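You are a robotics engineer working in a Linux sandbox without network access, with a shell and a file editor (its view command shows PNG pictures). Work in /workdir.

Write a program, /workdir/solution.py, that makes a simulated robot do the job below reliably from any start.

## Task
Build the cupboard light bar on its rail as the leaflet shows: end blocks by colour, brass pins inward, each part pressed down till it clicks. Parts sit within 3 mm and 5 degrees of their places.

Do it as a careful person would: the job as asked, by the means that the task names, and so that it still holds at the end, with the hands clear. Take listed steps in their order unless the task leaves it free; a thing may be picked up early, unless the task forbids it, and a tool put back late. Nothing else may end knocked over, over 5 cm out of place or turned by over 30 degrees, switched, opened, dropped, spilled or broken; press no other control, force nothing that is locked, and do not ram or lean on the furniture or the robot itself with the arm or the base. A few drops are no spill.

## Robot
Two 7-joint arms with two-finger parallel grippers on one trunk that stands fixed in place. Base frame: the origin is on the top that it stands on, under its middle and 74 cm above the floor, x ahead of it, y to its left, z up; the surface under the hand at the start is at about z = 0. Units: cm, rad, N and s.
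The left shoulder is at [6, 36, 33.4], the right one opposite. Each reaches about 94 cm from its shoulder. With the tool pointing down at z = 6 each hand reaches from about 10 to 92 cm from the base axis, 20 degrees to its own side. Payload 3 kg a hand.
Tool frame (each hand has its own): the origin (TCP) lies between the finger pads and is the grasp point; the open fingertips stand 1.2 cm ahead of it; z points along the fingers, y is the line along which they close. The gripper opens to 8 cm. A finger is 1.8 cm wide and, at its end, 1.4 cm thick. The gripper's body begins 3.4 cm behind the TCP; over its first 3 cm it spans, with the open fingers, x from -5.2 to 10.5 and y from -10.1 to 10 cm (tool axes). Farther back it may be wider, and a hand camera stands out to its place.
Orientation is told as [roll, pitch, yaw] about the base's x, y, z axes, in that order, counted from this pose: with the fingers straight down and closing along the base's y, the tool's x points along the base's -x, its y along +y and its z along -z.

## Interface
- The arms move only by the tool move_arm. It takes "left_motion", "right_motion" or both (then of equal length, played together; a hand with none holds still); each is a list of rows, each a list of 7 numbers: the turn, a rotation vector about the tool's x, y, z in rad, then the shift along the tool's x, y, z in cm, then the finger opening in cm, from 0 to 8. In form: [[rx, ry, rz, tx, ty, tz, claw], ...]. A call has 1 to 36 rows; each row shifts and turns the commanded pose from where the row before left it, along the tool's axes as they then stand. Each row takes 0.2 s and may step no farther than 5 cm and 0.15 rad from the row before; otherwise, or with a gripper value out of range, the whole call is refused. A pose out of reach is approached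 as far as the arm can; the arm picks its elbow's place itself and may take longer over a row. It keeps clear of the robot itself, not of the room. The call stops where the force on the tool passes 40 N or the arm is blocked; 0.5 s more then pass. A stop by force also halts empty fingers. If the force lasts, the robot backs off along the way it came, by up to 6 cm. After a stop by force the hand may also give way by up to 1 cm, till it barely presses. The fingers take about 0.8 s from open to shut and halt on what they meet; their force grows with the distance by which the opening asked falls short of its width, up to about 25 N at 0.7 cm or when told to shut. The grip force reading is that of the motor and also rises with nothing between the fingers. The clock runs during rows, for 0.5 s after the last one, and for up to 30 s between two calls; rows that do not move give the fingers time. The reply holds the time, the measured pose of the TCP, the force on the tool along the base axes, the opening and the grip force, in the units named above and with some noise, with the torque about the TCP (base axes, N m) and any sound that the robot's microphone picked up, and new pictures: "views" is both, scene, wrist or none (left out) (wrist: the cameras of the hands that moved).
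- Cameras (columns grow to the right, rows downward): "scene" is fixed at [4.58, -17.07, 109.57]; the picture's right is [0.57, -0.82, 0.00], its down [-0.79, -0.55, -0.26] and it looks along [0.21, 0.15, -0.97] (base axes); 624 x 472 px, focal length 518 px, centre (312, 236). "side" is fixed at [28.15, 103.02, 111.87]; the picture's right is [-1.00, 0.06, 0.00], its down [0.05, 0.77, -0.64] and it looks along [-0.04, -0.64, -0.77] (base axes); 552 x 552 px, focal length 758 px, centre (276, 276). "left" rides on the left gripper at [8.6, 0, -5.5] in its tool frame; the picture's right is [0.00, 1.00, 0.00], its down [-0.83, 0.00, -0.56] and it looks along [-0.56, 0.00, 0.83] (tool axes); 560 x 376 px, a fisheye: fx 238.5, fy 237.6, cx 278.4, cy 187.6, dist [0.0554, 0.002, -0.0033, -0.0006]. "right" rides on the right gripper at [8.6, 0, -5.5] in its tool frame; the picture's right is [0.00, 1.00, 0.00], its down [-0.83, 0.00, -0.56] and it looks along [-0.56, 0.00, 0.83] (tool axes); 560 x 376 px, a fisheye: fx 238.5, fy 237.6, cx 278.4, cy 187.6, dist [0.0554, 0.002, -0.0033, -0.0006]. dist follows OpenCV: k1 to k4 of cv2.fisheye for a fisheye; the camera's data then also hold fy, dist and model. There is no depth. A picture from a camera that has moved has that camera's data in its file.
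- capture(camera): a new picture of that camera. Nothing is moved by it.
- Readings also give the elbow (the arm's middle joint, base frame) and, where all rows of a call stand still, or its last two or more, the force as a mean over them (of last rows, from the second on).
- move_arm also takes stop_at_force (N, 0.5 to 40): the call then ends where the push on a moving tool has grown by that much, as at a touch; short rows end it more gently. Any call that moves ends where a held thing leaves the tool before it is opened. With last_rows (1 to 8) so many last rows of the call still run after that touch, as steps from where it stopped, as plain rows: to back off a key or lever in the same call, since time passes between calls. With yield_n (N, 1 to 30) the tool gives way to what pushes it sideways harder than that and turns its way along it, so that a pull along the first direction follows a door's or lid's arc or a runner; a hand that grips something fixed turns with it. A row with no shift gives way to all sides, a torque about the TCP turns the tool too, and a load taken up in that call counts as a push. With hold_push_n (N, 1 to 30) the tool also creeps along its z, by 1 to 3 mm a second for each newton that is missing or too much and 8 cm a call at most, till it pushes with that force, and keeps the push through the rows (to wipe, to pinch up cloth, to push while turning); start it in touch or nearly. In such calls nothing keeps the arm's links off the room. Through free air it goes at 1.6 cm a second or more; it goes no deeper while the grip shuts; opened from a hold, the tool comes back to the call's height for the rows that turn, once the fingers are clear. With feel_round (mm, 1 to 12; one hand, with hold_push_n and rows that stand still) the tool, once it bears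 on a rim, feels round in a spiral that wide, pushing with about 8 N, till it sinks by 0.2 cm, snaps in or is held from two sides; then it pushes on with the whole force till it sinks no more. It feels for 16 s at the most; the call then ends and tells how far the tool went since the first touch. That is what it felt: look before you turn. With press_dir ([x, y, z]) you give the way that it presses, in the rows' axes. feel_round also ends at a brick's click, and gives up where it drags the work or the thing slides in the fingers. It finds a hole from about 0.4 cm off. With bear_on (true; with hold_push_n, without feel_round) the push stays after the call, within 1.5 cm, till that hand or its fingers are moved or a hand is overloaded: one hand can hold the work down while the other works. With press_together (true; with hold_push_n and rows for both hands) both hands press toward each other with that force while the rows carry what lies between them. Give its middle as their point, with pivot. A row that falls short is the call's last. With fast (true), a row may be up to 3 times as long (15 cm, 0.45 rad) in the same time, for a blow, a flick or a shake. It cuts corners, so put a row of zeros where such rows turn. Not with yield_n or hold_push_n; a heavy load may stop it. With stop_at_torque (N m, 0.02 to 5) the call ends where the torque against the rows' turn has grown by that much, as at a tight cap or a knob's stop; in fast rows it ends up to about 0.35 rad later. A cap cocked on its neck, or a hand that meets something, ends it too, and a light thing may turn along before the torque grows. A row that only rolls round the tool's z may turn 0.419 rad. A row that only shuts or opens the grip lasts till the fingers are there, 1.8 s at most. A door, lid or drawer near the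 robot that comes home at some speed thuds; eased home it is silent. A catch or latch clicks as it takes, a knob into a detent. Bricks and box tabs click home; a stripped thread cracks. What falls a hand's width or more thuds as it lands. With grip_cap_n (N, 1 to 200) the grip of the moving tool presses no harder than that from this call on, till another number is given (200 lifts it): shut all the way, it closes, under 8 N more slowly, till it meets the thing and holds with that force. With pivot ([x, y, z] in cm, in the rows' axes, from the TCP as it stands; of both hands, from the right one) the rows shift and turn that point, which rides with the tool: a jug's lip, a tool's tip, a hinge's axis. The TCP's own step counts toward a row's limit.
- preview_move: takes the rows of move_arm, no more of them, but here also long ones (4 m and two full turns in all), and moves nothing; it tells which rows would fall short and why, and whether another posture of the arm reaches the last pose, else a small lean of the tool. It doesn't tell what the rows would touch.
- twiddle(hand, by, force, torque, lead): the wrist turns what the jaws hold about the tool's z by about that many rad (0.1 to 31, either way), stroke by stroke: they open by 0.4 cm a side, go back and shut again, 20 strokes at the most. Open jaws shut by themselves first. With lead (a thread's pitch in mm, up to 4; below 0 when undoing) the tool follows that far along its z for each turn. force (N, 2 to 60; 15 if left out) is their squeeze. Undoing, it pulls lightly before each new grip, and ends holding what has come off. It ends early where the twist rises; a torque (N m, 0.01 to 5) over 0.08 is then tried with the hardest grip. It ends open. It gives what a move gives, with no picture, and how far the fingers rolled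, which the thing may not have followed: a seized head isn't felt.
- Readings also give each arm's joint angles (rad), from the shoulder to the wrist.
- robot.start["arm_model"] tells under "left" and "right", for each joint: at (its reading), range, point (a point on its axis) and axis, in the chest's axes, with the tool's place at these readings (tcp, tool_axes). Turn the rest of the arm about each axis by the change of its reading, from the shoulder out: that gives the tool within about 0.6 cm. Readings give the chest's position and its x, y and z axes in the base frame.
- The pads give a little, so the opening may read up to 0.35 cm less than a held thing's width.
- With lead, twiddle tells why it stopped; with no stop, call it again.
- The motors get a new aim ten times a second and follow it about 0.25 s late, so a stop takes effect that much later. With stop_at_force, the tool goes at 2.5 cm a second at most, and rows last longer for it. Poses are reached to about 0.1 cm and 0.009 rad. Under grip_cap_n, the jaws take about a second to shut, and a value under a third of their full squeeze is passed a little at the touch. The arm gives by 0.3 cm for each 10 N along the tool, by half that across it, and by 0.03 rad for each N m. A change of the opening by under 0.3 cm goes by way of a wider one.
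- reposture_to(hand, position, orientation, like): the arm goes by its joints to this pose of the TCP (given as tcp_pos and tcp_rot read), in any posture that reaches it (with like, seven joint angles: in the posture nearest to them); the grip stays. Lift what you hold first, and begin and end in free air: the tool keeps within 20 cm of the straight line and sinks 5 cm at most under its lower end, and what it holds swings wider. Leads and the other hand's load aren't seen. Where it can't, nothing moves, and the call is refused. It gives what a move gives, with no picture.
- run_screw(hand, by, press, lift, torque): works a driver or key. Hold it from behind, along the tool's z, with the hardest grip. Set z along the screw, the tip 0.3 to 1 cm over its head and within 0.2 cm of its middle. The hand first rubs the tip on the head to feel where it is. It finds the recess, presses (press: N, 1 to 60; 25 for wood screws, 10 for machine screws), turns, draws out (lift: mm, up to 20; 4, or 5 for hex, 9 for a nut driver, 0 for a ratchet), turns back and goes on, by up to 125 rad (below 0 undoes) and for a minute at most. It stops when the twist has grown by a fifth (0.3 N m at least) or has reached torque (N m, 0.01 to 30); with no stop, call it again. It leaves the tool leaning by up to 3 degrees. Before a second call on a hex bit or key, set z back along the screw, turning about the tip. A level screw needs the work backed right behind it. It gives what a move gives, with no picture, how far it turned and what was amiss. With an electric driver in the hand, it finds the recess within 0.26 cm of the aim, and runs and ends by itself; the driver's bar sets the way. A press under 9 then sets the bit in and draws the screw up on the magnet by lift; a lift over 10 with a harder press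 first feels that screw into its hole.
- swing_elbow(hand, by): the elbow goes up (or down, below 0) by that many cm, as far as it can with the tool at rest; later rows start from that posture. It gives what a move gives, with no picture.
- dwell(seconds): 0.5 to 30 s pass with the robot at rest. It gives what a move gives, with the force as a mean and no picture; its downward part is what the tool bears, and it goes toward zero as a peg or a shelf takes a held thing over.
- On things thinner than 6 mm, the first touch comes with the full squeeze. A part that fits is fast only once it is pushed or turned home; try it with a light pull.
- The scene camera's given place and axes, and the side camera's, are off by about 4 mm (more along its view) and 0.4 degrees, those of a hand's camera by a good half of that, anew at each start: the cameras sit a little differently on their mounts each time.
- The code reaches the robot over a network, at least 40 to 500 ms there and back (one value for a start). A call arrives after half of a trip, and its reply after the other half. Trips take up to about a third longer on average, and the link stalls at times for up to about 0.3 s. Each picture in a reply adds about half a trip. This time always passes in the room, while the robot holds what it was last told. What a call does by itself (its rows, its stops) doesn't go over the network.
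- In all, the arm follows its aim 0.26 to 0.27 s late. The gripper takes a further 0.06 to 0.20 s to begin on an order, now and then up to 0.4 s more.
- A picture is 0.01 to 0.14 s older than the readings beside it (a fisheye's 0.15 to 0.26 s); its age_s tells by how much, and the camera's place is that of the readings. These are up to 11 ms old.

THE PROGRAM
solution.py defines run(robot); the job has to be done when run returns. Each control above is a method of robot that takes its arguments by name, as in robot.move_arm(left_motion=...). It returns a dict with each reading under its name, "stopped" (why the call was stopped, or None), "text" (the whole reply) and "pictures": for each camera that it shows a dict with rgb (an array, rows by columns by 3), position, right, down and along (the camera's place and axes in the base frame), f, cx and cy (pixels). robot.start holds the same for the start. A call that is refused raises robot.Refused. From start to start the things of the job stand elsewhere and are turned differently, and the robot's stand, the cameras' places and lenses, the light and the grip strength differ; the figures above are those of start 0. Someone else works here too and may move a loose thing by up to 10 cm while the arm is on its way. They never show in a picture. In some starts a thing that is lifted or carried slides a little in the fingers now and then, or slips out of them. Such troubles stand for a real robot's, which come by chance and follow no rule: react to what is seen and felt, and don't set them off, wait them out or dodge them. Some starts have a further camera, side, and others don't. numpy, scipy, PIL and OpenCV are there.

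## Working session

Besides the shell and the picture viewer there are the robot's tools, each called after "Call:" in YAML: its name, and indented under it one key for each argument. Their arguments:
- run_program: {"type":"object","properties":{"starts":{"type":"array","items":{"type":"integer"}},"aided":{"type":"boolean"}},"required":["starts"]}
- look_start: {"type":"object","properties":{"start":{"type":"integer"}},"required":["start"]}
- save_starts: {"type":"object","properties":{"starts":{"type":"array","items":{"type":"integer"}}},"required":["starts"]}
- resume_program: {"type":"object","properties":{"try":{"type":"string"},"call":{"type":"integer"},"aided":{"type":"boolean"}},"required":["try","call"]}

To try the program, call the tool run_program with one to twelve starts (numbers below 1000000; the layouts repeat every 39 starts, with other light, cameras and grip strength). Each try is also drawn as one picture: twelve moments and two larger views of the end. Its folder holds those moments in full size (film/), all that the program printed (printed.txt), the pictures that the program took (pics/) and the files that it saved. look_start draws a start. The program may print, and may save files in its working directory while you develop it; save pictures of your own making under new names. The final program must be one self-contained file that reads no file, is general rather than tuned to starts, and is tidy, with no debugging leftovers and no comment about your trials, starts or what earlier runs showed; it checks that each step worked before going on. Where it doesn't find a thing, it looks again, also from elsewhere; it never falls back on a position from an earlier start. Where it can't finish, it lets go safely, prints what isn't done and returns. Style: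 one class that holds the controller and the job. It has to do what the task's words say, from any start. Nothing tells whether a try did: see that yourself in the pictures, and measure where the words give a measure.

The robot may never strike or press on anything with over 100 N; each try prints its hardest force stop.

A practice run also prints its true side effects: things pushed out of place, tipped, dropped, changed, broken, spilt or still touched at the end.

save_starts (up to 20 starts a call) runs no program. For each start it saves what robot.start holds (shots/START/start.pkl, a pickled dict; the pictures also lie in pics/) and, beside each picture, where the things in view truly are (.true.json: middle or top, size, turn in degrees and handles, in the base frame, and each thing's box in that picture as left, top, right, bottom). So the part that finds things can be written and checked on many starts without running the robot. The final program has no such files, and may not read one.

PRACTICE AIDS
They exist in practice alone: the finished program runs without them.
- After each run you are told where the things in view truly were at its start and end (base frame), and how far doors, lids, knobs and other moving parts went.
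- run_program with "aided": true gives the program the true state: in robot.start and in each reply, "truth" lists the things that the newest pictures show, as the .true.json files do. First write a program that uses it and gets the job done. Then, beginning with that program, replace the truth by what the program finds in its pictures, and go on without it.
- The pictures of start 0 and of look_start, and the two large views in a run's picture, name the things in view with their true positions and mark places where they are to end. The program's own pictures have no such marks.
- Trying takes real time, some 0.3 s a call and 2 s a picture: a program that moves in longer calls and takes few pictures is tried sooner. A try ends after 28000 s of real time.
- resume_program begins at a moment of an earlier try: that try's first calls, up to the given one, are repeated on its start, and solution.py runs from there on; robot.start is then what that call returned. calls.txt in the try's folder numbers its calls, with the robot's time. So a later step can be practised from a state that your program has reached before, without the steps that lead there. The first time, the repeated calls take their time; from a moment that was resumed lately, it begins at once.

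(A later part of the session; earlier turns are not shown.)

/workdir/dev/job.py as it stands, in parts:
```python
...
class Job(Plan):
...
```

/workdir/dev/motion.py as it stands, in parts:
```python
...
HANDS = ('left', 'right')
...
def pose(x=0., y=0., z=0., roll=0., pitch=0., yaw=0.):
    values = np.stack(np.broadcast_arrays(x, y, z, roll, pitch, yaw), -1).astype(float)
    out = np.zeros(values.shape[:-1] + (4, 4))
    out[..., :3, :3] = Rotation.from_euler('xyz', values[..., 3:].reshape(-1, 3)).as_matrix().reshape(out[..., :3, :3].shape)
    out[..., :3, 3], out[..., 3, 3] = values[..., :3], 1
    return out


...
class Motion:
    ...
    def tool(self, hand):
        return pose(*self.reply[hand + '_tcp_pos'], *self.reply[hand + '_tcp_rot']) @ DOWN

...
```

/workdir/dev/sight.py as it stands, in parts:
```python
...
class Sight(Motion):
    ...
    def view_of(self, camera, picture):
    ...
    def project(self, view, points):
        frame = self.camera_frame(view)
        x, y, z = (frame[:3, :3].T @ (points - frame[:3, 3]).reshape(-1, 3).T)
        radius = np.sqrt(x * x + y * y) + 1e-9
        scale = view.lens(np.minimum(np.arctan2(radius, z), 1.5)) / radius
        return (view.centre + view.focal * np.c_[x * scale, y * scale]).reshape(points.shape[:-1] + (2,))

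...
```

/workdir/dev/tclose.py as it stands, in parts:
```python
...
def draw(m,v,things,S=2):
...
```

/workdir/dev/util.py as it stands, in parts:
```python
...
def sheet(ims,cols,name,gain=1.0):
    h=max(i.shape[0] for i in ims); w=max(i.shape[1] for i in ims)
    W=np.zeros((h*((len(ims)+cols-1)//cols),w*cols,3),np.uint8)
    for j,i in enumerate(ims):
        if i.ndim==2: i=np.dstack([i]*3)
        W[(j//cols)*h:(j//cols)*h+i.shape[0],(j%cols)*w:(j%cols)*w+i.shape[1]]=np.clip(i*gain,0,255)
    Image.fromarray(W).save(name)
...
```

```bash
cd /workdir; cut -c1-210 runs/011_start21/printed.txt | head -230
```

```text
69 survey #1 views 14 found 16 kept 15 seated 0 wall 75.0 rail [28.58  5.52] -90.0 sup 0.75 goal False cpu 30
69 plan lamp [ 34.9 -16.7] -> [28.6 -9.5  0.5] right cost 0.9 grip [0.  0.  1.8] [-0.  0. -0.] q [ 0.6  0.1 -0.   2.9  0.   0.2 -1. ]
  pre #2 sup 1.00 [0.01 0.06] -0.1
  meas #3 rail 0.94 [ 0.02 -0.06] -0.06 su 0.08 | part 0.95 [0.02 0.03 0.05] [-0.2  0.1] loose [0.02 0.08] -0.3 | mount [-0.01  0.03 -0.08] [0.07 0.01 0.02]
  meas #4 rail 0.98 [-0.02 -0.  ] 0.02 su 0.08 | part 0.94 [0.03 0.01 0.04] [-0.1  0. ] loose [0.03 0.05] -0.2 | mount [-0.    0.01 -0.03] [0.09 0.01 0.01]
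  before None [-0.01 -0.01  0.86]  [0.4, 0.5, -0.9]
  press 12 [-0.01 -0.02  0.05] CLICK [0.0, 0.3, 0.0]
  125 SEATED lamp 1
125 plan lamp [14.3  7.7] -> [28.5  0.5  0.5] right cost 2.1 grip [0.  0.  1.8] [0.   0.   3.14] q [ 1.4  0.3  0.   2.6 -0.   0.3 -2.8]
  pre #5 sup 1.00 [-0.07  0.07] -0.0
  meas #6 rail 1.00 [ 0.01 -0.01] -0.07 su 0.08 | part 0.97 [-0.02 -0.01  0.02] [-0.2  0. ] loose [-0.01  0.03] -0.3 | mount [-0.    0.01 -0.03] [0.03 0.02 0.02]
  meas #7 rail 0.83 [ 0.03 -0.03] 0.09 su 0.08 | part 0.97 [-0.01 -0.02  0.03] [-0.2 -0. ] loose [-0.01  0.05] -0.3 | mount [-0.01  0.01 -0.04] [0.06 0.01 0.01]
  before None [0.01 0.05 0.82]  [-0.4, -0.1, 0.3]
  press 12 [-0.01 -0.07  0.06] CLICK [-0.2, -1.4, 0.2]
  160 SEATED lamp 2
160 plan lamp [36.5 22.4] -> [28.5 10.5  0.5] right cost 2.6 grip [0.  0.  1.8] [ 0.  0. -0.] q [ 1.1  0.7  0.   1.8 -0.   0.7 -0.5]
  pre #8 sup 0.99 [0.03 0.1 ] -0.0
  meas #9 rail 0.91 [ 0.02 -0.06] -0.05 su 0.08 | part 0.99 [-0.    0.01 -0.01] [-0.  -0.1] loose [ 0.   -0.01] -0.0 | mount [-0.    0.01 -0.02] [0.03 0.05 0.03]
  meas #10 rail 0.91 [ 0.01 -0.01] -0.02 su 0.08 | part 0.98 [ 0.02 -0.   -0.01] [-0.  -0.1] loose [ 0.02 -0.01] -0.0 | mount [-0.    0.01 -0.02] [0.06 0.06 0.03]
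  before None [0.04 0.04 0.84]  [0.1, 0.3, -0.3]
  press 12 [ 0.03 -0.04 -0.  ] CLICK [-0.7, -1.0, -0.6]
  195 SEATED lamp 3
195 plan lamp [35.1  1.4] -> [28.4 20.4  0.5] right cost 3.5 grip [-0.   0.   1.8] [ 0.  0. -0.] q [ 0.9  0.3 -0.   2.5  0.   0.4 -0.5]
  pre #11 sup 1.00 [-0.01  0.08] -0.1
  meas #12 rail 0.97 [ 0.03 -0.05] 0.03 su 0.08 | part 0.95 [ 0.06 -0.02 -0.03] [-0.   0.1] loose [ 0.06 -0.04] 0.0 | mount [ 0.    0.   -0.01] [0.01 0.03 0.03]
  meas #13 rail 0.81 [ 0.09 -0.01] 0.00 su 0.08 | part 0.97 [ 0.04  0.02 -0.02] [0.  0.1] loose [ 0.05 -0.03] 0.0 | mount [-0.01  0.01 -0.01] [0.08 0.03 0.04]
  before None [-0.02 -0.04  0.77]  [0.3, 0.4, -0.7]
  press 12 [-0.01  0.09  0.01] CLICK [0.9, 0.1, 1.3]
  227 SEATED lamp 4
227 plan power block [35.  32.8] -> [28.4 27.4  0.5] left cost 7.9 grip [-0.   0.   2.1] [-0.   0.5  0. ] q [-0.   0.1  0.1  2.7  0.2  0.8  0.2]
  pre #14 sup 0.99 [0.01 0.05] -0.6
  meas #15 rail 0.79 [0.11 0.1 ] -0.13 su 0.08 | part 0.60 [-0.1   0.06  0.  ] [-0. -0.] loose [-0.09 -0.01] -1.3 | mount [-0.02  0.    0.04] [0. 0. 0.]
  lower False [0.02 0.11 1.28]  [-0.3, -0.1, -0.4]
  meas #16 rail 0.52 [ 0.09 -0.03] -0.08 su 0.09 | part 0.53 [-0.27  0.03  0.34] [-9.3  0. ] loose [-0.27  0.34] -9.3 | mount [-0.02 -0.    0.03] [-0.01 -0.    0.  ]
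  lower False [-0.03 -0.03  2.03]  [-1.4, 0.4, 0.0]
  meas #17 rail 0.77 [-0.08  0.06] 0.13 su 0.09 | part 0.53 [-0.23  0.04  0.24] [-8.9  0. ] loose [-0.23  0.24] -8.9 | mount [-0.04  0.02  0.15] [ 0.02 -0.01  0.01]
  lower False [-0.07 -0.05  1.78]  [-0.4, -0.3, 1.5]
  meas #18 rail 0.84 [0.05 0.01] 0.05 su 0.09 | part 0.49 [-0.24  0.06  0.31] [-8.9 -0. ] loose [-0.24  0.31] -8.9 | mount [-0.05  0.    0.08] [-0.   -0.01  0.  ]
Setback: the power block has slid in the fingers.
  263 at left (array([28.44, 26.78,  4.4 ]), 2.7)
340 survey #19 views 14 found 12 kept 11 seated 4 wall 75.0 rail [28.54  5.23] -90.1 sup 0.85 goal False cpu 71
340 plan power block [34.9 32.6] -> [28.6 27.3  0.5] right cost 9.2 grip [0.6 0.  2. ] [ 0.   -0.2   3.14] q [ 0.9  1.1  0.4  1.  -0.3  1.2 -2.2]
  pre #20 sup 1.00 [-0.01  0.03] -0.3
  meas #21 rail 0.92 [ 0.01 -0.11] -0.04 su 0.10 | part 0.78 [-0.04 -0.   -0.08] [-2.9  0. ] loose [-0.04 -0.08] -2.9 | mount [-0.01  0.01 -0.02] [0.04 0.03 0.03]
  meas #22 rail 0.93 [-0.03 -0.  ] -0.02 su 0.09 | part 0.85 [-0.08 -0.01  0.01] [0.1 0. ] loose [-0.08  0.  ] 0.7 | mount [-0.    0.03 -0.05] [0.12 0.03 0.03]
  before None [-0.05  0.02  0.87]  [-0.8, 0.3, 0.5]
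  press 12 [-0.06  0.05  0.  ] CLICK [-0.7, -1.5, 1.1]
  394 SEATED power block 5
394 plan sensor block [ 37.8 -25.6] -> [ 28.4 -16.8   0.5] right cost 11.6 grip [0.6 0.  2. ] [ 0.   -0.2   3.14] q [ 1.9  0.5 -1.2  2.8  1.5  0.3 -0.3]
  pre #23 sup 0.92 [ 0.11 -0.  ] 0.3
  meas #24 rail 0.93 [-0.02  0.09] -0.03 su 0.08 | part 0.95 [-0.07  0.01  0.02] [-0.  0.] loose [-0.03  0.05] -0.2 | mount [-0.    0.02 -0.08] [ 0.02 -0.06 -0.06]
  lower False [-0.03  0.07  1.29]  [0.3, -0.5, 0.8]
  meas #25 rail 0.87 [0.02 0.03] -0.08 su 0.10 | part 0.65 [-0.02  0.01 -0.08] [ 3.7 -0. ] loose [-0.02 -0.08] 3.7 | mount [ 0.    0.03 -0.06] [ 0.07 -0.09 -0.09]
  meas #26 rail 0.85 [-0.01 -0.01] -0.05 su 0.08 | part 0.53 [-0.02  0.02  0.01] [ 0.1 -0. ] loose [-0.01  0.02] 1.0 | mount [ 0.    0.03 -0.07] [ 0.07 -0.09 -0.09]
  before None [-0.03 -0.02  0.87]  [0.3, -0.3, -0.5]
  press 12 [-0.03  0.01 -0.  ] CLICK [-0.1, -0.1, 1.1]
  438 SEATED sensor block 6
438 plan link [42.8 32.9] -> [28.5  5.3  1.9] left cost 3.1 grip [ 0.  -0.   1.8] [0.   0.   3.14] q [ 0.1  0.1  0.   2.8  0.   0.2 -0.2]
  pre #27 sup 1.00 [ 0.04 -0.05] 1.0
  meas #28 rail 0.93 [-0.06  0.02] 0.13 su 0.08 | part 0.95 [ 0.13 -0.05  0.01] [-0.2  0. ] loose [0.16 0.05] -0.6 | mount [-0.01 -0.01  0.  ] [ 0.12 -0.08 -0.05]
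  meas #29 rail 0.90 [0.02 0.01] -0.01 su 0.08 | part 0.97 [ 0.1  -0.06  0.02] [-0.1  0. ] loose [0.16 0.07] -0.9 | mount [-0.01 -0.02 -0.01] [ 0.16 -0.09 -0.06]
  before None [-0.05  0.09  0.96]  [0.3, -0.5, -0.2]
  press 12 [-0.05  0.04  0.56]  [-1.0, -0.1, -0.6]
  press 25 [-0.02  0.03  0.04] CLICK [-1.1, 1.7, 2.0]
  481 SEATED link 7
481 plan link [ 44.8 -20.9] -> [28.5 -4.7  1.9] right cost 4.4 grip [-0.   0.   1.8] [-0.  0. -0.] q [ 0.4  0.2 -0.   2.7  0.   0.3 -2.2]
  pre #30 sup 1.00 [-0.01  0.03] -0.2
Setback: the link is not in the hand.
  499 at right (array([ 44.83, -20.95,   1.77]), 0.01)
564 survey #31 views 14 found 9 kept 8 seated 7 wall 75.0 rail [28.7   5.29] -90.0 sup 0.83 goal False cpu 111
564 plan link [ 39.8 -19.5] -> [28.7 -4.7  1.9] right cost 4.3 grip [-0.  -0.   1.8] [-0.  0. -0.] q [ 0.5  0.1 -0.   2.8  0.   0.2 -2.3]
  pre #32 sup 1.00 [ 0.04 -0.02] 0.9
  meas #33 rail 0.93 [-0.03 -0.04] -0.07 su 0.09 | part 0.94 [-0.14 -0.02  0.15] [ 2.  -0.1] loose [-0.14  0.15] 2.0 | mount [ 0.01  0.02 -0.05] [0.11 0.05 0.03]
  meas #34 rail 0.97 [-0.01 -0.01] -0.02 su 0.09 | part 1.00 [-0.17  0.01  0.19] [ 2.4 -0. ] loose [-0.17  0.19] 2.4 | mount [-0.01  0.02 -0.05] [0.13 0.05 0.03]
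  before None [0.05 0.03 1.1 ]  [-0.4, 0.6, -0.1]
  press 12 [-0.07  0.01  0.94]  [0.0, -0.5, 0.8]
  meas #35 rail 0.94 [ 0.01 -0.02] 0.04 su 0.09 | part 1.00 [-0.19 -0.    0.22] [ 2.3 -0. ] loose [-0.19  0.22] 2.3 | mount [ 0.    0.03 -0.05] [0.16 0.04 0.02]
  before None [-0.05  0.02  0.97]  [0.0, -0.5, 0.2]
  press 12 [-0.   -0.08  0.97]  [0.2, 0.0, 0.4]
  meas #36 rail 0.97 [-0.    0.02] 0.01 su 0.09 | part 1.00 [-0.18 -0.01  0.23] [ 2.2 -0.1] loose [-0.18  0.23] 2.2 | mount [ 0.01  0.02 -0.05] [0.12 0.06 0.04]
  before None [0.07 0.03 0.96]  [0.0, 0.1, -0.7]
  press 12 [-0.08 -0.01  0.98]  [0.7, 0.5, 0.4]
  meas #37 rail 0.98 [ 0.   -0.03] -0.00 su 0.09 | part 1.00 [-0.18 -0.    0.19] [ 2.6 -0. ] loose [-0.18  0.19] 2.6 | mount [-0.    0.03 -0.06] [0.14 0.06 0.05]
  before None [0.02 0.04 1.03]  [-0.5, 0.5, 0.7]
  press 12 [-0.04  0.02  0.94]  [0.4, 0.4, -0.2]
  meas #38 rail 0.97 [0.   0.01] -0.02 su 0.09 | part 1.00 [-0.16  0.    0.19] [ 2.5 -0. ] loose [-0.16  0.19] 2.5 | mount [-0.    0.03 -0.06] [0.14 0.06 0.05]
  before None [ 0.02 -0.02  1.01]  [0.5, -0.3, -0.2]
  press 12 [-0.01 -0.01  0.9 ]  [-0.2, -0.1, -0.3]
  meas #39 rail 0.96 [-0.02 -0.  ] 0.00 su 0.09 | part 1.00 [-0.16 -0.01  0.16] [ 2.5 -0. ] loose [-0.16  0.16] 2.5 | mount [ 0.01  0.02 -0.05] [0.16 0.06 0.04]
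  before None [-0.04 -0.02  1.02]  [-0.8, -0.9, -1.0]
  press 12 [-0.04 -0.01  0.9 ]  [-0.5, 0.5, 0.8]
  meas #40 rail 0.96 [0.02 0.02] 0.01 su 0.09 | part 1.00 [-0.17 -0.    0.17] [ 2.5 -0. ] loose [-0.17  0.17] 2.5 | mount [ 0.    0.03 -0.05] [0.17 0.05 0.04]
  before None [0.06 0.   1.  ]  [0.3, 0.7, 0.0]
  press 12 [-0.1  -0.01  0.92]  [0.1, -0.6, 0.2]
Setback: the link does not click in.
  642 at right (array([28.65, -4.64,  4.55]), 1.71)
721 survey #41 views 14 found 9 kept 8 seated 7 wall 75.0 rail [28.71  5.31] -90.0 sup 0.82 goal False cpu 145
721 plan link [ 39.9 -19.5] -> [28.7 -4.7  1.9] right cost 4.6 grip [0.  0.  1.8] [0.   0.   3.14] q [ 0.5  0.1 -0.   2.8  0.   0.2  0.8]
  pre #42 sup 0.88 [0.03 0.  ] 0.8
  meas #43 rail 0.90 [-0.01 -0.03] -0.31 su 0.09 | part 1.00 [ 0.22 -0.01  0.16] [-2.1 -0. ] loose [0.22 0.16] -2.1 | mount [-0.01  0.02 -0.03] [0.22 0.05 0.03]
  meas #44 rail 0.93 [-0.04 -0.06] 0.27 su 0.09 | part 1.00 [ 0.23 -0.02  0.17] [-2.4 -0. ] loose [0.23 0.17] -2.4 | mount [-0.02  0.02 -0.03] [0.09 0.06 0.05]
  before None [-0.02 -0.01  1.04]  [0.0, 0.5, -0.3]
  press 12 [-0.02  0.06  0.88]  [0.2, 0.1, 0.6]
  meas #45 rail 0.93 [-0.01 -0.01] -0.02 su 0.09 | part 1.00 [ 0.21 -0.02  0.16] [-2.6 -0. ] loose [0.21 0.16] -2.6 | mount [-0.02  0.02 -0.03] [0.15 0.08 0.07]
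  before None [-0.   -0.04  1.02]  [0.0, -0.3, -0.5]
  press 12 [-0.02 -0.04  0.9 ]  [-0.3, 0.9, 1.1]
  meas #46 rail 0.95 [ 0.01 -0.  ] 0.02 su 0.09 | part 1.00 [ 0.22 -0.01  0.18] [-2.5  0. ] loose [0.22 0.18] -2.5 | mount [-0.01  0.02 -0.04] [0.15 0.1  0.08]
  before None [ 0.03 -0.    1.  ]  [0.6, -0.5, -0.7]
  press 12 [0.03 0.06 0.9 ]  [0.1, 0.0, 1.3]
  meas #47 rail 0.95 [0. 0.] -0.02 su 0.09 | part 1.00 [ 0.22 -0.02  0.19] [-2.5 -0. ] loose [0.22 0.19] -2.5 | mount [-0.01  0.02 -0.03] [0.11 0.08 0.07]
  before None [0.02 0.01 1.  ]  [-0.1, -0.1, 0.3]
  press 12 [0.01 0.01 0.92]  [-0.2, 0.6, 0.8]
  meas #48 rail 0.95 [-0. -0.] 0.03 su 0.09 | part 1.00 [0.26 0.   0.19] [-2.7  0. ] loose [0.26 0.19] -2.7 | mount [ 0.    0.02 -0.03] [0.14 0.09 0.07]
  before None [-0.04 -0.01  0.94]  [0.1, 0.4, 0.5]
  press 12 [-0.05  0.    0.93]  [0.6, 0.8, 0.5]
  meas #49 rail 0.97 [-0.01  0.01] -0.01 su 0.09 | part 1.00 [ 0.23 -0.01  0.19] [-2.6 -0. ] loose [0.23 0.19] -2.6 | mount [-0.01  0.02 -0.04] [0.11 0.09 0.07]
  before None [0.03 0.   1.04]  [0.4, 0.5, 0.1]
  press 12 [0.03 0.04 0.93]  [-0.6, 0.7, 1.5]
  meas #50 rail 0.94 [-0.    0.02] -0.02 su 0.09 | part 1.00 [ 0.22 -0.02  0.18] [-2.6 -0. ] loose [0.22 0.18] -2.6 | mount [-0.01  0.02 -0.04] [0.12 0.07 0.05]
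  before None [0.01 0.02 1.02]  [-0.4, -0.5, -1.0]
  press 12 [ 0.   -0.06  0.91]  [0.5, -0.2, 0.8]
Setback: the link does not click in.
  801 at right (array([28.57, -4.49,  4.45]), 1.72)
878 survey #51 views 14 found 9 kept 8 seated 7 wall 75.0 rail [28.71  5.31] -90.0 sup 0.82 goal False cpu 180
878 plan link [ 40.  -19.6] -> [ 28.7 -14.7   1.9] left cost 6.4 grip [ 0. -0.  2.] [ 0.   -0.2   3.14] q [ 1.5  0.7 -0.4  1.9  0.3  0.4  0.5]
  pre #52 sup 0.92 [-0.06 -0.02] 0.9
  meas #53 rail 0.82 [0.09 0.01] -0.19 su 0.08 | part 0.97 [ 0.23 -0.07  0.06] [-0.1  0. ] loose [0.27 0.09] -0.4 | mount [-0.02 -0.03  0.01] [ 0.01 -0.1  -0.1 ]
  meas #54 rail 0.81 [-0.04 -0.01] 0.06 su 0.08 | part 0.97 [ 0.24 -0.05  0.07] [-0.1  0. ] loose [0.31 0.13] -0.8 | mount [-0.01 -0.03 -0.01] [ 0.06 -0.09 -0.08]
  before None [0.03 0.01 1.01]  [1.0, -0.4, 0.2]
  press 12 [0.01 0.05 0.69]  [-0.6, -0.2, 0.3]
  press 25 [-0.05 -0.02  0.09] CLICK [-1.3, 1.6, 3.3]
  944 SEATED link 8
944 plan link [ 48.8 -12.2] -> [28.7 -4.7  1.9] left cost 7.7 grip [0. 0. 2.] [ 0.   -0.2   3.14] q [ 1.3  0.7 -0.4  2.   0.4  0.4  0.2]
  pre #55 sup 1.00 [-0.01  0.02] -1.0
  meas #56 rail 0.86 [ 0.07 -0.04] -0.00 su 0.08 | part 0.74 [ 0.18 -0.05  0.07] [-0.2 -0. ] loose [0.25 0.12] -0.7 | mount [-0.01 -0.03 -0.01] [ 0.09 -0.1  -0.1 ]
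  meas #57 rail 0.87 [-0.01  0.  ] 0.00 su 0.08 | part 0.90 [ 0.21 -0.04  0.05] [-0.3 -0. ] loose [0.27 0.1 ] -0.9 | mount [-0.01 -0.02 -0.01] [ 0.12 -0.08 -0.08]
  before None [-0.01 -0.    0.97]  [-0.4, -0.2, -0.7]
  press 12 [-0.01 -0.02  0.64]  [0.0, 0.6, 0.6]
  press 25 [-0.06 -0.03  0.01] CLICK [0.7, -0.6, 1.4]
  978 SEATED link 9
978 plan link [40.7 39.9] -> [28.7 15.2  1.9] left cost 9.1 grip [0.  0.  2.1] [0.   0.5  3.14] q [ 0.2  0.2 -0.1  2.6 -0.5  0.8 -0.4]
  pre #58 sup 1.00 [-0.07  0.02] -0.0
  meas #59 rail 0.80 [0.08 0.01] -0.01 su 0.09 | part 0.65 [0.19 0.01 0.65] [17.8 -0.1] loose [0.19 0.65] 17.8 | mount [0.01 0.   0.01] [-0.02 -0.05 -0.01]
Setback: the link has slid in the fingers.
  998 at left (array([28.79, 15.04,  6.27]), 1.72)
1075 survey #60 views 14 found 7 kept 6 seated 9 wall 75.0 rail [28.69  5.21] -90.1 sup 0.82 goal False cpu 219
1075 plan link [40.7 40. ] -> [36.  25.2  0. ] left cost 7.7 grip [-0. -0.  2.] [ 0.   -0.2  -1.57] q [ 1.3  0.4 -1.   2.8  1.4  0.1 -0.3]
  1107 no route [[30.  49.9 55.1]
 [40.7 40.   7.5]] 2.66047043800354
1107 plan link [40.7 40. ] -> [36.  25.2  0. ] left cost 7.8 grip [-0. -0.  2.] [ 0.   -0.2  -1.57] q [ 1.   0.2 -0.8  2.9  1.1  0.  -0.1]
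  1107 no route [[30.  49.9 55.1]
 [40.7 40.   7.5]] 2.661287260055542
1107 plan link [40.7 40. ] -> [36.  25.2  0. ] left cost 8.1 grip [-0. -0.  2.] [ 0.   -0.2  -1.57] q [ 1.2  0.3 -0.9  2.8  1.3  0.1 -0.3]
  1107 no route [[30.  49.9 55.1]
 [40.7 40.   7.5]] 2.662489128112793
1107 plan link [40.7 40. ] -> [36.  25.2  0. ] left cost 8.3 grip [-0.  -0.   1.8] [ 0.    0.   -1.57] q [ 0.7  0.1 -0.7  2.9  0.4  0.2  0.3]
  pre #61 sup 0.99 [ 0.08 -0.02] 0.3
1135 plan link [36.  25.2] -> [28.7 15.2  1.9] left cost 2.5 grip [0.  0.  1.8] [0.   0.   3.14] q [ 2.   0.4 -1.3  2.9  1.2  0.5 -1.3]
  pre #62 sup 1.00 [-0.07  0.06] -0.1
  meas #63 rail 0.92 [ 0.05 -0.04] -0.10 su 0.08 | part 0.62 [ 0.12 -0.08  0.04] [-0.1  0. ] loose [0.21 0.13] -1.4 | mount [-0.02 -0.04  0.02] [ 0.02 -0.05 -0.03]
  meas #64 rail 0.97 [ 0. -0.] -0.01 su 0.08 | part 0.69 [ 0.1  -0.06  0.02] [-0.1  0. ] loose [0.21 0.13] -1.7 | mount [-0.01 -0.05  0.01] [ 0.05 -0.05 -0.03]
  before None [-0.03 -0.02  1.04]  [-0.7, 1.1, 0.2]
  press 12 [-0.14 -0.13  0.05] CLICK [-1.6, 1.1, 2.6]
  1172 SEATED link 10
1172 plan link [52.3 36.1] -> [36.  25.2  0. ] left cost 5.6 grip [0. 0. 2.] [ 0.    0.25 -1.57] q [ 0.2  0.3 -0.2  2.4 -0.3  0.6 -0.8]
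  1172 no route [[28.5 15.2  9.1]
 [52.3 36.1  7.5]] 3.5
1172 plan link [52.3 36.1] -> [36.  25.2  0. ] left cost 5.9 grip [0. 0. 2.] [ 0.    0.25 -1.57] q [ 0.4  0.3 -0.3  2.4 -0.2  0.5 -0.9]
  pre #65 sup 1.00 [-0.02 -0.05] -0.4
1204 plan link [36.  25.3] -> [28.7 25.2  1.9] left cost 5.5 grip [-0.  0.  2.] [0.   0.25 3.14] q [-1.2  0.3  1.2  2.8 -1.8  0.3 -1.4]
  1204 no route [[36.  25.4  7.7]
 [36.  25.3  7.5]] 3.5
1204 plan link [36.  25.3] -> [28.7 25.2  1.9] left cost 5.5 grip [-0.   0.   1.8] [0.   0.   3.14] q [-1.3  0.5  1.3  2.8 -1.2  0.5 -2. ]
  1219 preview fails
1219 plan link [36.  25.3] -> [28.7 25.2  1.9] left cost 5.5 grip [-0.   0.   1.8] [0. 0. 0.] q [ 2.   0.5 -1.3  2.8  1.2  0.5 -0.5]
  1219 no route [[36.  25.4  7.4]
 [36.  25.3  7.3]] 3.5
1219 plan link [36.  25.3] -> [28.7 25.2  1.9] left cost 5.6 grip [-0.  0.  2.] [0.   0.25 0.  ] q [-1.3  0.7  1.3  2.7 -0.9  0.8  1. ]
  pre #66 sup 1.00 [0.13 0.14] 0.2
  meas #67 rail 0.57 [ 0.12 -0.17] 0.01 su 0.09 | part 0.80 [-0.14  0.06  0.18] [-1.9 -0. ] loose [-0.14  0.18] -1.9 | mount [-0.04 -0.01 -0.01] [-0.01 -0.02 -0.01]
  meas #68 rail 0.47 [-0.05  0.18] 0.13 su 0.09 | part 0.71 [-0.32 -0.09  0.46] [-2.4  0. ] loose [-0.32  0.46] -2.4 | mount [0.06 0.01 0.02] [0.01 0.01 0.01]
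  before None [0.04 0.01 1.26]  [-0.2, -0.6, 0.1]
  press 12 [0.01 0.   1.19]  [0.5, -0.3, 1.9]
  meas #69 rail 0.55 [-0.05 -0.18] -0.17 su 0.08 | part 0.71 [-0.11  0.1   0.02] [-0.1 -0. ] loose [-0.14  0.1 ] -0.5 | mount [-0.02 -0.02  0.03] [ 0.04 -0.04 -0.01]
  before None [ 0.   -0.03  1.04]  [0.8, 0.2, -0.3]
  press 12 [ 0.03 -0.01  0.61]  [-0.4, -0.5, -0.3]
  press 25 [-0.07  0.04  0.02] CLICK [0.9, 0.6, -2.8]
  1263 SEATED link 11
1263 plan cover [42.9 -8.8] -> [28.4 -9.9  0.5] left cost 1.5 grip [ 0.  -0.   2.2] [0.   0.   3.14] q [ 0.8  0.5  0.1  2.1 -0.1  0.5 -1.3]
  1263 no route [[28.3 25.1  9.5]
 [42.9 -8.8  7.7]] 3.5
1263 plan cover [42.9 -8.8] -> [28.5  0.1  0.5] left cost 1.6 grip [ 0.  -0.   2.2] [0.   0.   3.14] q [ 0.8  0.5  0.1  2.1 -0.1  0.5 -1.3]
  1263 no route [[28.3 25.1  9.5]
 [42.9 -8.8  7.7]] 3.5
1263 plan cover [42.9 -8.8] -> [28.5 10.1  0.5] left cost 2.0 grip [ 0.  -0.   2.2] [0.   0.   3.14] q [ 0.7  0.5  0.1  2.1 -0.1  0.5 -1.3]
  1263 no route [[28.3 25.1  9.5]
 [42.9 -8.8  7.7]] 3.5
1263 plan cover [42.9 -8.8] -> [28.4 -9.9  0.5] left cost 2.3 grip [ 0.  -0.   2.2] [ 0.  0. -0.] q [ 1.4  0.6 -0.5  2.1  0.5  0.6  1.4]
  1263 no route [[28.3 25.1  9.5]
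 [42.9 -8.8  7.7]] 3.5
1263 plan cover [42.9 -8.8] -> [28.5  0.1  0.5] left cost 2.3 grip [ 0.  -0.   2.2] [ 0.  0. -0.] q [ 1.4  0.6 -0.5  2.1  0.5  0.6  1.4]
  1263 no route [[28.3 25.1  9.5]
 [42.9 -8.8  7.7]] 3.5
1263 plan cover [42.9 -8.8] -> [28.4 -9.9  0.5] left cost 2.4 grip [ 0.  -0.   2.2] [0.   0.   3.14] q [ 0.9  0.5  0.   2.1 -0.   0.5 -1.4]
  1263 no route [[28.3 25.1  9.5]
 [42.9 -8.8  7.7]] 3.5
Setback: there is no way to the next part.
  1263 at left (array([28.3 , 25.05,  9.47]), 2.61)
  1263 no route [[28.3 25.1  9.5]
 [30.  50.  55. ]] 3.5
  1267 REPLY ["left hand out of reach, approached as far as the arm can: row 1 (row 1: the arm would meet the robot's body; short by 3.7 cm and 0.0 rad)", "left joints allow a turn about the tool's z of: [0.0, 
1329 survey #70 views 14 found 5 kept 4 seated 11 wall 75.0 rail [28.6   5.21] -89.9 sup 0.82 goal False cpu 263
1329 plan cover [42.9 -8.8] -> [28.6 -9.8  0.5] right cost 1.5 grip [0.  0.  2.2] [-0.  0.  0.] q [ 0.8  0.3 -0.2  2.5  0.1  0.3 -0.3]
  pre #71 sup 0.85 [-0.03  0.06] -0.2
  meas #72 rail 0.69 [-0.01 -0.08] -0.05 su 0.08 | part 0.95 [ 0.   -0.03 -0.05] [-0.2 -0.3] loose [ 0.01 -0.06] -0.3 | mount [ 0.01  0.02 -0.04] [0.08 0.09 0.03]
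  meas #73 rail 0.63 [-0.02  0.02] -0.02 su 0.08 | part 0.90 [ 0.01 -0.02 -0.01] [-0.4 -0.3] loose [ 0.02 -0.01] -0.5 | mount [ 0.01  0.01 -0.01] [-0.02  0.07  0.01]
  before None [ 0.07 -0.02  1.58]  [0.2, -0.3, -0.5]
  press 12 [-0.11  0.01 -0.04] CLICK [-0.3, -0.2, -0.3]
  1384 SEATED cover 12
1384 plan cover [42.5  1.1] -> [28.5  0.2  0.5] right cost 2.0 grip [0.  0.  2.2] [-0.  0. -0.] q [ 0.9  0.4 -0.1  2.3  0.1  0.4 -0.4]
  pre #74 sup 0.84 [-0.03  0.05] -0.2
  meas #75 rail 0.93 [-0.13 -0.02] 0.01 su 0.09 | part 0.72 [ 0.14 -0.   -0.2 ] [-2.  -0.3] loose [ 0.14 -0.2 ] -2.0 | mount [ 0.   -0.03  0.04] [-0.02  0.07  0.02]
  meas #76 rail 0.86 [0.   0.01] -0.05 su 0.08 | part 0.64 [ 0.03  0.01 -0.05] [-0.  -0.1] loose [ 0.02 -0.06] -0.4 | mount [-0.    0.01 -0.01] [-0.06  0.1   0.06]
  before None [-0.03  0.01  1.66]  [0.4, -1.2, -0.9]
  press 12 [ 0.05 -0.1  -0.02] CLICK [0.9, -0.1, 0.6]
  1416 SEATED cover 13
1416 plan cover [44.9 13.8] -> [28.5 10.4  0.5] right cost 6.0 grip [-1.   0.   2.4] [ 0.  -0.2 -0. ] q [ 0.9  0.6  0.   2.1  0.   0.3 -0.1]
  pre #77 sup 0.88 [-0.03  0.04] -0.3
  meas #78 rail 0.91 [ 0.08 -0.06] -0.03 su 0.08 | part 0.87 [-0.08 -0.03 -0.03] [ 0.2 -0.3] loose [-0.04 -0.14] -1.9 | mount [0.01 0.   0.03] [ 0.06  0.03 -0.01]
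  meas #79 rail 0.75 [ 0.02 -0.01] 0.01 su 0.08 | part 0.90 [-0.15  0.   -0.  ] [ 0.2 -0.3] loose [-0.12 -0.11] -1.9 | mount [-0.    0.03 -0.03] [0.11 0.05 0.01]
```

```bash
cd /workdir/dev; cat > replay.py <<'E'
import sys,time,pickle,glob,copy; sys.path.insert(0,'/workdir/dev')
from job import *; import util
from tclose import draw
np.set_printoptions(suppress=True,precision=2,linewidth=170)
def rv(T): return np.degrees(Rotation.from_matrix(T[:3,:3]).as_rotvec())
def load(run,n=None):
    f=run if n is None else glob.glob(f'/workdir/runs/{run}/{n:03d}_*.pkl')[0]
    d=pickle.load(open(f,'rb')); m=Job(SimpleNamespace(start=d['start'])); vars(m).update(d['state']); V=[]
    for v in d['views']:
        m.reply=v['read']; V.append(m.view_of(v['cam'],dict(v['pic'],rgb=cv2.imdecode(v['pic']['rgb'],1))))
    m.aim={h:m.tool(h) for h in HANDS}
    return m,V,d
if __name__=='__main__':
    ims=[]
    for a in sys.argv[2:]:
        m,V,d=load(sys.argv[1],int(a)); t=d['thing']
        S=4; im=draw(m,V[0],[m.rail,t] if t is not m.rail else [t],S); c=(m.project(V[0],t.pose[None,:3,3])[0]*S).astype(int)
        ims.append(np.pad(im,((400,400),(400,400),(0,0)))[c[1]+400-260:c[1]+400+260,c[0]+400-230:c[0]+400+230])
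    util.sheet(ims,4,'a.png')
E
python replay.py 011_start21 32 33 34 29 54 59 15 16; cd ..; grep -c . runs/011_start4/printed.txt; grep -h -i 'refus\|found no\|REPLY' runs/011_*/printed.txt | cut -c1-200 | head; grep -v '  pre\|before' runs/011_start4/printed.txt | cut -c1-190 | head -75
```

```text
148
  1267 REPLY ["left hand out of reach, approached as far as the arm can: row 1 (row 1: the arm would meet the robot's body; short by 3.7 cm and 0.0 rad)", "left joints allow a turn about the tool's z 
  601 REPLY ["left joints allow a turn about the tool's z of: [5.585, -5.585]", 'heard: pop']
85 survey #1 views 18 found 14 kept 14 seated 0 wall 78.5 rail [28.41  8.47] -90.6 sup 0.75 goal False cpu 35
85 plan lamp [19.7 -4.8] -> [28.2 -6.5  0.5] left cost 1.2 grip [ 0.  -0.   1.8] [0. 0. 0.] q [ 0.6  0.3  0.5  2.6 -0.4  0.3 -2.7]
  meas #3 rail 0.97 [-0.04 -0.05] -0.05 su 0.08 | part 0.96 [-0.04  0.05  0.  ] [-0.  -0.2] loose [-0.04  0.  ] -0.1 | mount [-0.01  0.   -0.01] [ 0.01  0.01 -0.01]
  meas #4 rail 0.87 [-0. -0.] -0.01 su 0.08 | part 0.92 [-0.03  0.05 -0.  ] [-0.1 -0.2] loose [-0.02 -0.01] -0.1 | mount [-0.01  0.    0.  ] [-0.03  0.01 -0.01]
  142 SEATED lamp 1
142 plan lamp [38.5  1.2] -> [28.3  3.5  0.5] right cost 1.9 grip [0.  0.  1.8] [0. 0. 0.] q [ 1.1  0.4 -0.3  2.4  0.2  0.4  0.2]
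  meas #6 rail 0.93 [0.01 0.03] 0.08 su 0.08 | part 0.97 [-0.08  0.01  0.02] [ 0.1 -0. ] loose [-0.08  0.03] 0.1 | mount [-0.    0.01 -0.03] [0.03 0.03 0.02]
  meas #7 rail 0.74 [0.01 0.01] 0.02 su 0.08 | part 0.94 [-0.04 -0.01  0.01] [ 0.1 -0. ] loose [-0.04  0.01] 0.1 | mount [ 0.    0.01 -0.04] [0.04 0.02 0.02]
  181 SEATED lamp 2
181 plan lamp [19.  18.5] -> [28.4 13.5  0.5] right cost 2.4 grip [-0.   0.   1.8] [0. 0. 0.] q [ 1.2  0.5  0.1  2.2 -0.1  0.5 -0.7]
  meas #9 rail 0.93 [ 0.05 -0.02] -0.07 su 0.08 | part 0.97 [0.02 0.01 0.02] [0.2 0. ] loose [0.02 0.02] 0.3 | mount [-0.    0.01 -0.02] [ 0.05 -0.    0.  ]
  meas #10 rail 0.84 [ 0.01 -0.  ] 0.09 su 0.08 | part 0.93 [0.03 0.   0.01] [0.2 0. ] loose [0.02 0.03] 0.3 | mount [-0.    0.   -0.03] [ 0.07 -0.02 -0.01]
  214 SEATED lamp 3
214 plan lamp [35.1 15.5] -> [28.5 23.4  0.5] right cost 4.5 grip [0.  0.  1.8] [ 0.  0. -0.] q [ 1.1  0.5  0.   2.1 -0.   0.6 -0.5]
  meas #12 rail 0.99 [0.09 0.02] -0.05 su 0.08 | part 0.97 [-0.02 -0.   -0.01] [0.1 0.2] loose [-0.01 -0.01] 0.2 | mount [ 0.    0.   -0.01] [0.02 0.04 0.04]
  meas #13 rail 0.79 [ 0.02 -0.  ] -0.06 su 0.08 | part 0.99 [ 0.01  0.02 -0.01] [0.1 0.1] loose [ 0.01 -0.01] 0.1 | mount [-0.01 -0.    0.  ] [0.11 0.03 0.04]
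  247 SEATED lamp 4
247 plan power block [43.3 34.1] -> [28.7 30.4  0.5] right cost 7.3 grip [0. 0. 2.] [ 0.   -0.2   3.14] q [ 1.2  1.2 -0.1  0.9 -0.1  1.   1.5]
  meas #15 rail 0.93 [0.02 0.01] -0.04 su 0.08 | part 0.95 [ 0.15 -0.    0.04] [-0.2  0. ] loose [0.16 0.05] -0.5 | mount [-0.    0.01 -0.03] [0.04 0.   0.  ]
  meas #16 rail 0.90 [-0.03  0.01] 0.05 su 0.08 | part 1.00 [ 0.11 -0.    0.  ] [0.1 0. ] loose [0.09 0.01] 0.7 | mount [-0.    0.02 -0.02] [ 0.1 -0.  -0. ]
  282 SEATED power block 5
282 plan sensor block [ 37.2 -24.6] -> [20.  -7.7  0. ] right cost 10.7 grip [ 0. -0.  2.] [-0.    0.25  0.35] q [ 0.7  0.1 -0.3  2.8 -0.4  0.5 -0.5]
313 plan sensor block [20.  -7.6] -> [ 28.2 -13.7   0.5] left cost 2.1 grip [-0.   0.   1.8] [0.   0.   3.14] q [ 1.3  0.3 -0.   2.5  0.   0.3 -1.1]
  meas #19 rail 0.96 [-0.08  0.07] -0.05 su 0.08 | part 0.76 [-0.09 -0.05  0.02] [-0.2 -0. ] loose [-0.01  0.09] -1.1 | mount [-0.02 -0.01 -0.04] [-0.01 -0.05 -0.03]
  meas #20 rail 0.82 [0.04 0.02] -0.04 su 0.09 | part 0.75 [ 0.23 -0.01  0.24] [-0.7 -0. ] loose [0.23 0.24] -0.7 | mount [-0.01  0.01 -0.02] [ 0.03 -0.04 -0.03]
  meas #21 rail 0.83 [-0.  0.] 0.01 su 0.08 | part 0.92 [-0.07 -0.05  0.02] [0.1 0. ] loose [-0.05  0.06] 0.5 | mount [-0.01  0.01 -0.04] [ 0.08 -0.08 -0.05]
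  354 SEATED sensor block 6
354 plan link [35.9 -5.5] -> [28.4 -1.6  1.9] left cost 1.3 grip [-0.   0.   1.8] [0.   0.   3.14] q [ 0.7  0.4  0.3  2.3 -0.2  0.4 -1.7]
  meas #23 rail 0.96 [-0.03  0.  ] -0.07 su 0.08 | part 1.00 [ 0.08 -0.06  0.04] [-0.3  0. ] loose [0.14 0.11] -1.5 | mount [-0.02 -0.03  0.02] [ 0.11 -0.08 -0.05]
  meas #24 rail 0.94 [-0.02 -0.  ] 0.02 su 0.08 | part 0.92 [ 0.14 -0.04  0.06] [-0.3  0. ] loose [0.22 0.14] -1.5 | mount [-0.01 -0.02 -0.03] [ 0.17 -0.07 -0.04]
  387 SEATED link 7
387 plan link [ 28.5 -20.7] -> [ 28.2 -11.6   1.9] left cost 2.8 grip [0.  0.  1.8] [0.   0.   3.14] q [ 1.2  0.6 -0.   2.   0.   0.6 -0.2]
  meas #26 rail 0.78 [ 0.15 -0.08] 0.01 su 0.09 | part 1.00 [ 0.23 -0.04  0.2 ] [-1.1  0. ] loose [0.23 0.2 ] -1.1 | mount [-0.03 -0.01 -0.  ] [-0.09 -0.11 -0.07]
  meas #27 rail 0.84 [0.01 0.01] -0.01 su 0.09 | part 1.00 [ 0.26 -0.03  0.2 ] [-1.4 -0. ] loose [0.26 0.2 ] -1.4 | mount [-0.03  0.    0.01] [-0.01 -0.08 -0.05]
  meas #28 rail 0.84 [-0.  0.] -0.01 su 0.09 | part 1.00 [ 0.26 -0.03  0.21] [-1.4 -0. ] loose [0.26 0.21] -1.4 | mount [-0.03  0.02 -0.02] [-0.04 -0.08 -0.05]
  meas #29 rail 0.81 [ 0.03 -0.  ] 0.04 su 0.09 | part 1.00 [ 0.27 -0.02  0.2 ] [-1.5 -0. ] loose [0.27 0.2 ] -1.5 | mount [-0.01  0.   -0.  ] [-0.02 -0.09 -0.06]
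  meas #30 rail 0.87 [0.03 0.  ] -0.01 su 0.09 | part 1.00 [ 0.24 -0.02  0.2 ] [-1.4  0. ] loose [0.24 0.2 ] -1.4 | mount [-0.02  0.01 -0.01] [-0.05 -0.1  -0.07]
  meas #31 rail 0.81 [-0.02  0.01] -0.02 su 0.09 | part 1.00 [ 0.27 -0.03  0.2 ] [-1.4  0. ] loose [0.27 0.2 ] -1.4 | mount [-0.03  0.02 -0.03] [-0.08 -0.08 -0.05]
  meas #32 rail 0.85 [0.02 0.01] -0.03 su 0.09 | part 1.00 [ 0.23 -0.04  0.22] [-1.4 -0. ] loose [0.23 0.22] -1.4 | mount [-0.03  0.01 -0.02] [-0.06 -0.09 -0.06]
  meas #33 rail 0.82 [ 0.   -0.01] 0.06 su 0.09 | part 1.00 [ 0.26 -0.03  0.19] [-1.4 -0. ] loose [0.26 0.19] -1.4 | mount [-0.02  0.    0.01] [-0.06 -0.08 -0.05]
Setback: the link does not click in.
  443 at left (array([ 28.1 , -12.06,   4.52]), 1.75)
540 survey #34 views 18 found 8 kept 8 seated 7 wall 75.0 rail [28.45  8.26] -90.8 sup 0.83 goal False cpu 96
540 plan link [49.8 28.4] -> [28.5  8.3  1.9] left cost 4.1 grip [0. 0. 2.] [ 0.   -0.2   3.14] q [-0.8  0.4  0.8  2.6 -0.5  0.2 -0.6]
  meas #36 rail 0.85 [-0.01 -0.  ] -0.11 su 0.08 | part 0.76 [ 0.12 -0.06  0.07] [-0. -0.] loose [0.18 0.13] -0.6 | mount [-0.02 -0.02 -0.02] [ 0.13 -0.07 -0.07]
  meas #37 rail 0.84 [-0.02  0.02] -0.02 su 0.08 | part 0.84 [ 0.18 -0.06  0.07] [-0.3 -0. ] loose [0.26 0.13] -1.4 | mount [-0.02 -0.03 -0.03] [ 0.12 -0.07 -0.07]
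  601 REPLY ["left joints allow a turn about the tool's z of: [5.585, -5.585]", 'heard: pop']
  603 SEATED link 8
603 plan link [ 28.4 -20.6] -> [ 28.2 -11.7   1.9] left cost 5.0 grip [-0.  0.  2.] [-0.    0.25 -0.  ] q [ 0.8  0.6  0.3  2.1 -0.5  0.2 -2.9]
  meas #39 rail 0.68 [-0.03 -0.18] 0.39 su 0.09 | part 0.94 [-0.09  0.04  0.15] [-0.4 -0. ] loose [-0.09  0.15] -0.4 | mount [-0.05  0.01 -0.03] [-0.02 -0.02  0.01]
  meas #40 rail 0.65 [ 0.01 -0.03] 0.01 su 0.08 | part 0.93 [-0.06  0.07  0.05] [-0.1  0. ] loose [-0.09  0.13] -0.3 | mount [-0.02 -0.   -0.03] [0.02 0.01 0.01]
  636 SEATED link 9
636 plan link [35.2 32.7] -> [28.3 18.3  1.9] left cost 7.2 grip [-0.  0.  2.] [0.   0.25 3.14] q [-0.1  0.   0.   2.9 -1.5  0.2 -0.9]
  meas #42 rail 0.86 [0.13 0.08] -0.16 su 0.09 | part 0.90 [ 0.14 -0.02  0.18] [-1.6 -0.1] loose [0.14 0.18] -1.6 | mount [-0.02 -0.02  0.03] [-0.01 -0.05 -0.02]
  meas #43 rail 0.86 [ 0.   -0.01] -0.03 su 0.09 | part 0.83 [ 0.14 -0.02  0.35] [ 3.  -0.1] loose [0.14 0.35] 3.0 | mount [-0.02  0.    0.02] [-0.01 -0.06 -0.03]
  meas #44 rail 0.85 [-0.03  0.02] 0.02 su 0.08 | part 0.79 [ 0.03 -0.03  0.05] [ 0.1 -0.1] loose [0.04 0.12] 1.2 | mount [-0.01 -0.02  0.03] [ 0.03 -0.06 -0.03]
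  672 SEATED link 10
Setback: there is no way to take the link.
  672 at left (array([28.4 , 18.1 ,  9.43]), 2.63)
755 survey #45 views 18 found 5 kept 5 seated 10 wall 75.0 rail [28.36  8.2 ] -90.6 sup 0.84 goal False cpu 138
Setback: there is no way to take the link.
  755 at left (array([42.37,  8.19, 33.81]), 7.97)
863 survey #46 views 18 found 5 kept 5 seated 10 wall 75.0 rail [28.35  8.2 ] -90.6 sup 0.84 goal False cpu 173
Setback: there is no way to take the link.
  863 at left (array([42.36,  8.22, 33.78]), 7.97)
971 survey #47 views 18 found 5 kept 5 seated 10 wall 75.0 rail [28.37  8.19] -90.6 sup 0.84 goal False cpu 207
Setback: there is no way to take the link.
  971 at left (array([42.46,  8.17, 33.72]), 7.97)
1077 survey #48 views 18 found 5 kept 5 seated 10 wall 75.0 rail [28.35  8.2 ] -90.6 sup 0.83 goal False cpu 242
Setback: there is no way to take the link.
  1077 at left (array([42.41,  8.18, 33.75]), 7.97)
1185 survey #49 views 18 found 5 kept 5 seated 10 wall 75.0 rail [28.37  8.2 ] -90.6 sup 0.83 goal False cpu 278
Setback: there is no way to take the link.
  1185 at left (array([42.43,  8.21, 33.77]), 7.97)
1293 survey #50 views 18 found 5 kept 5 seated 10 wall 75.0 rail [28.36  8.2 ] -90.6 sup 0.83 goal False cpu 308
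```

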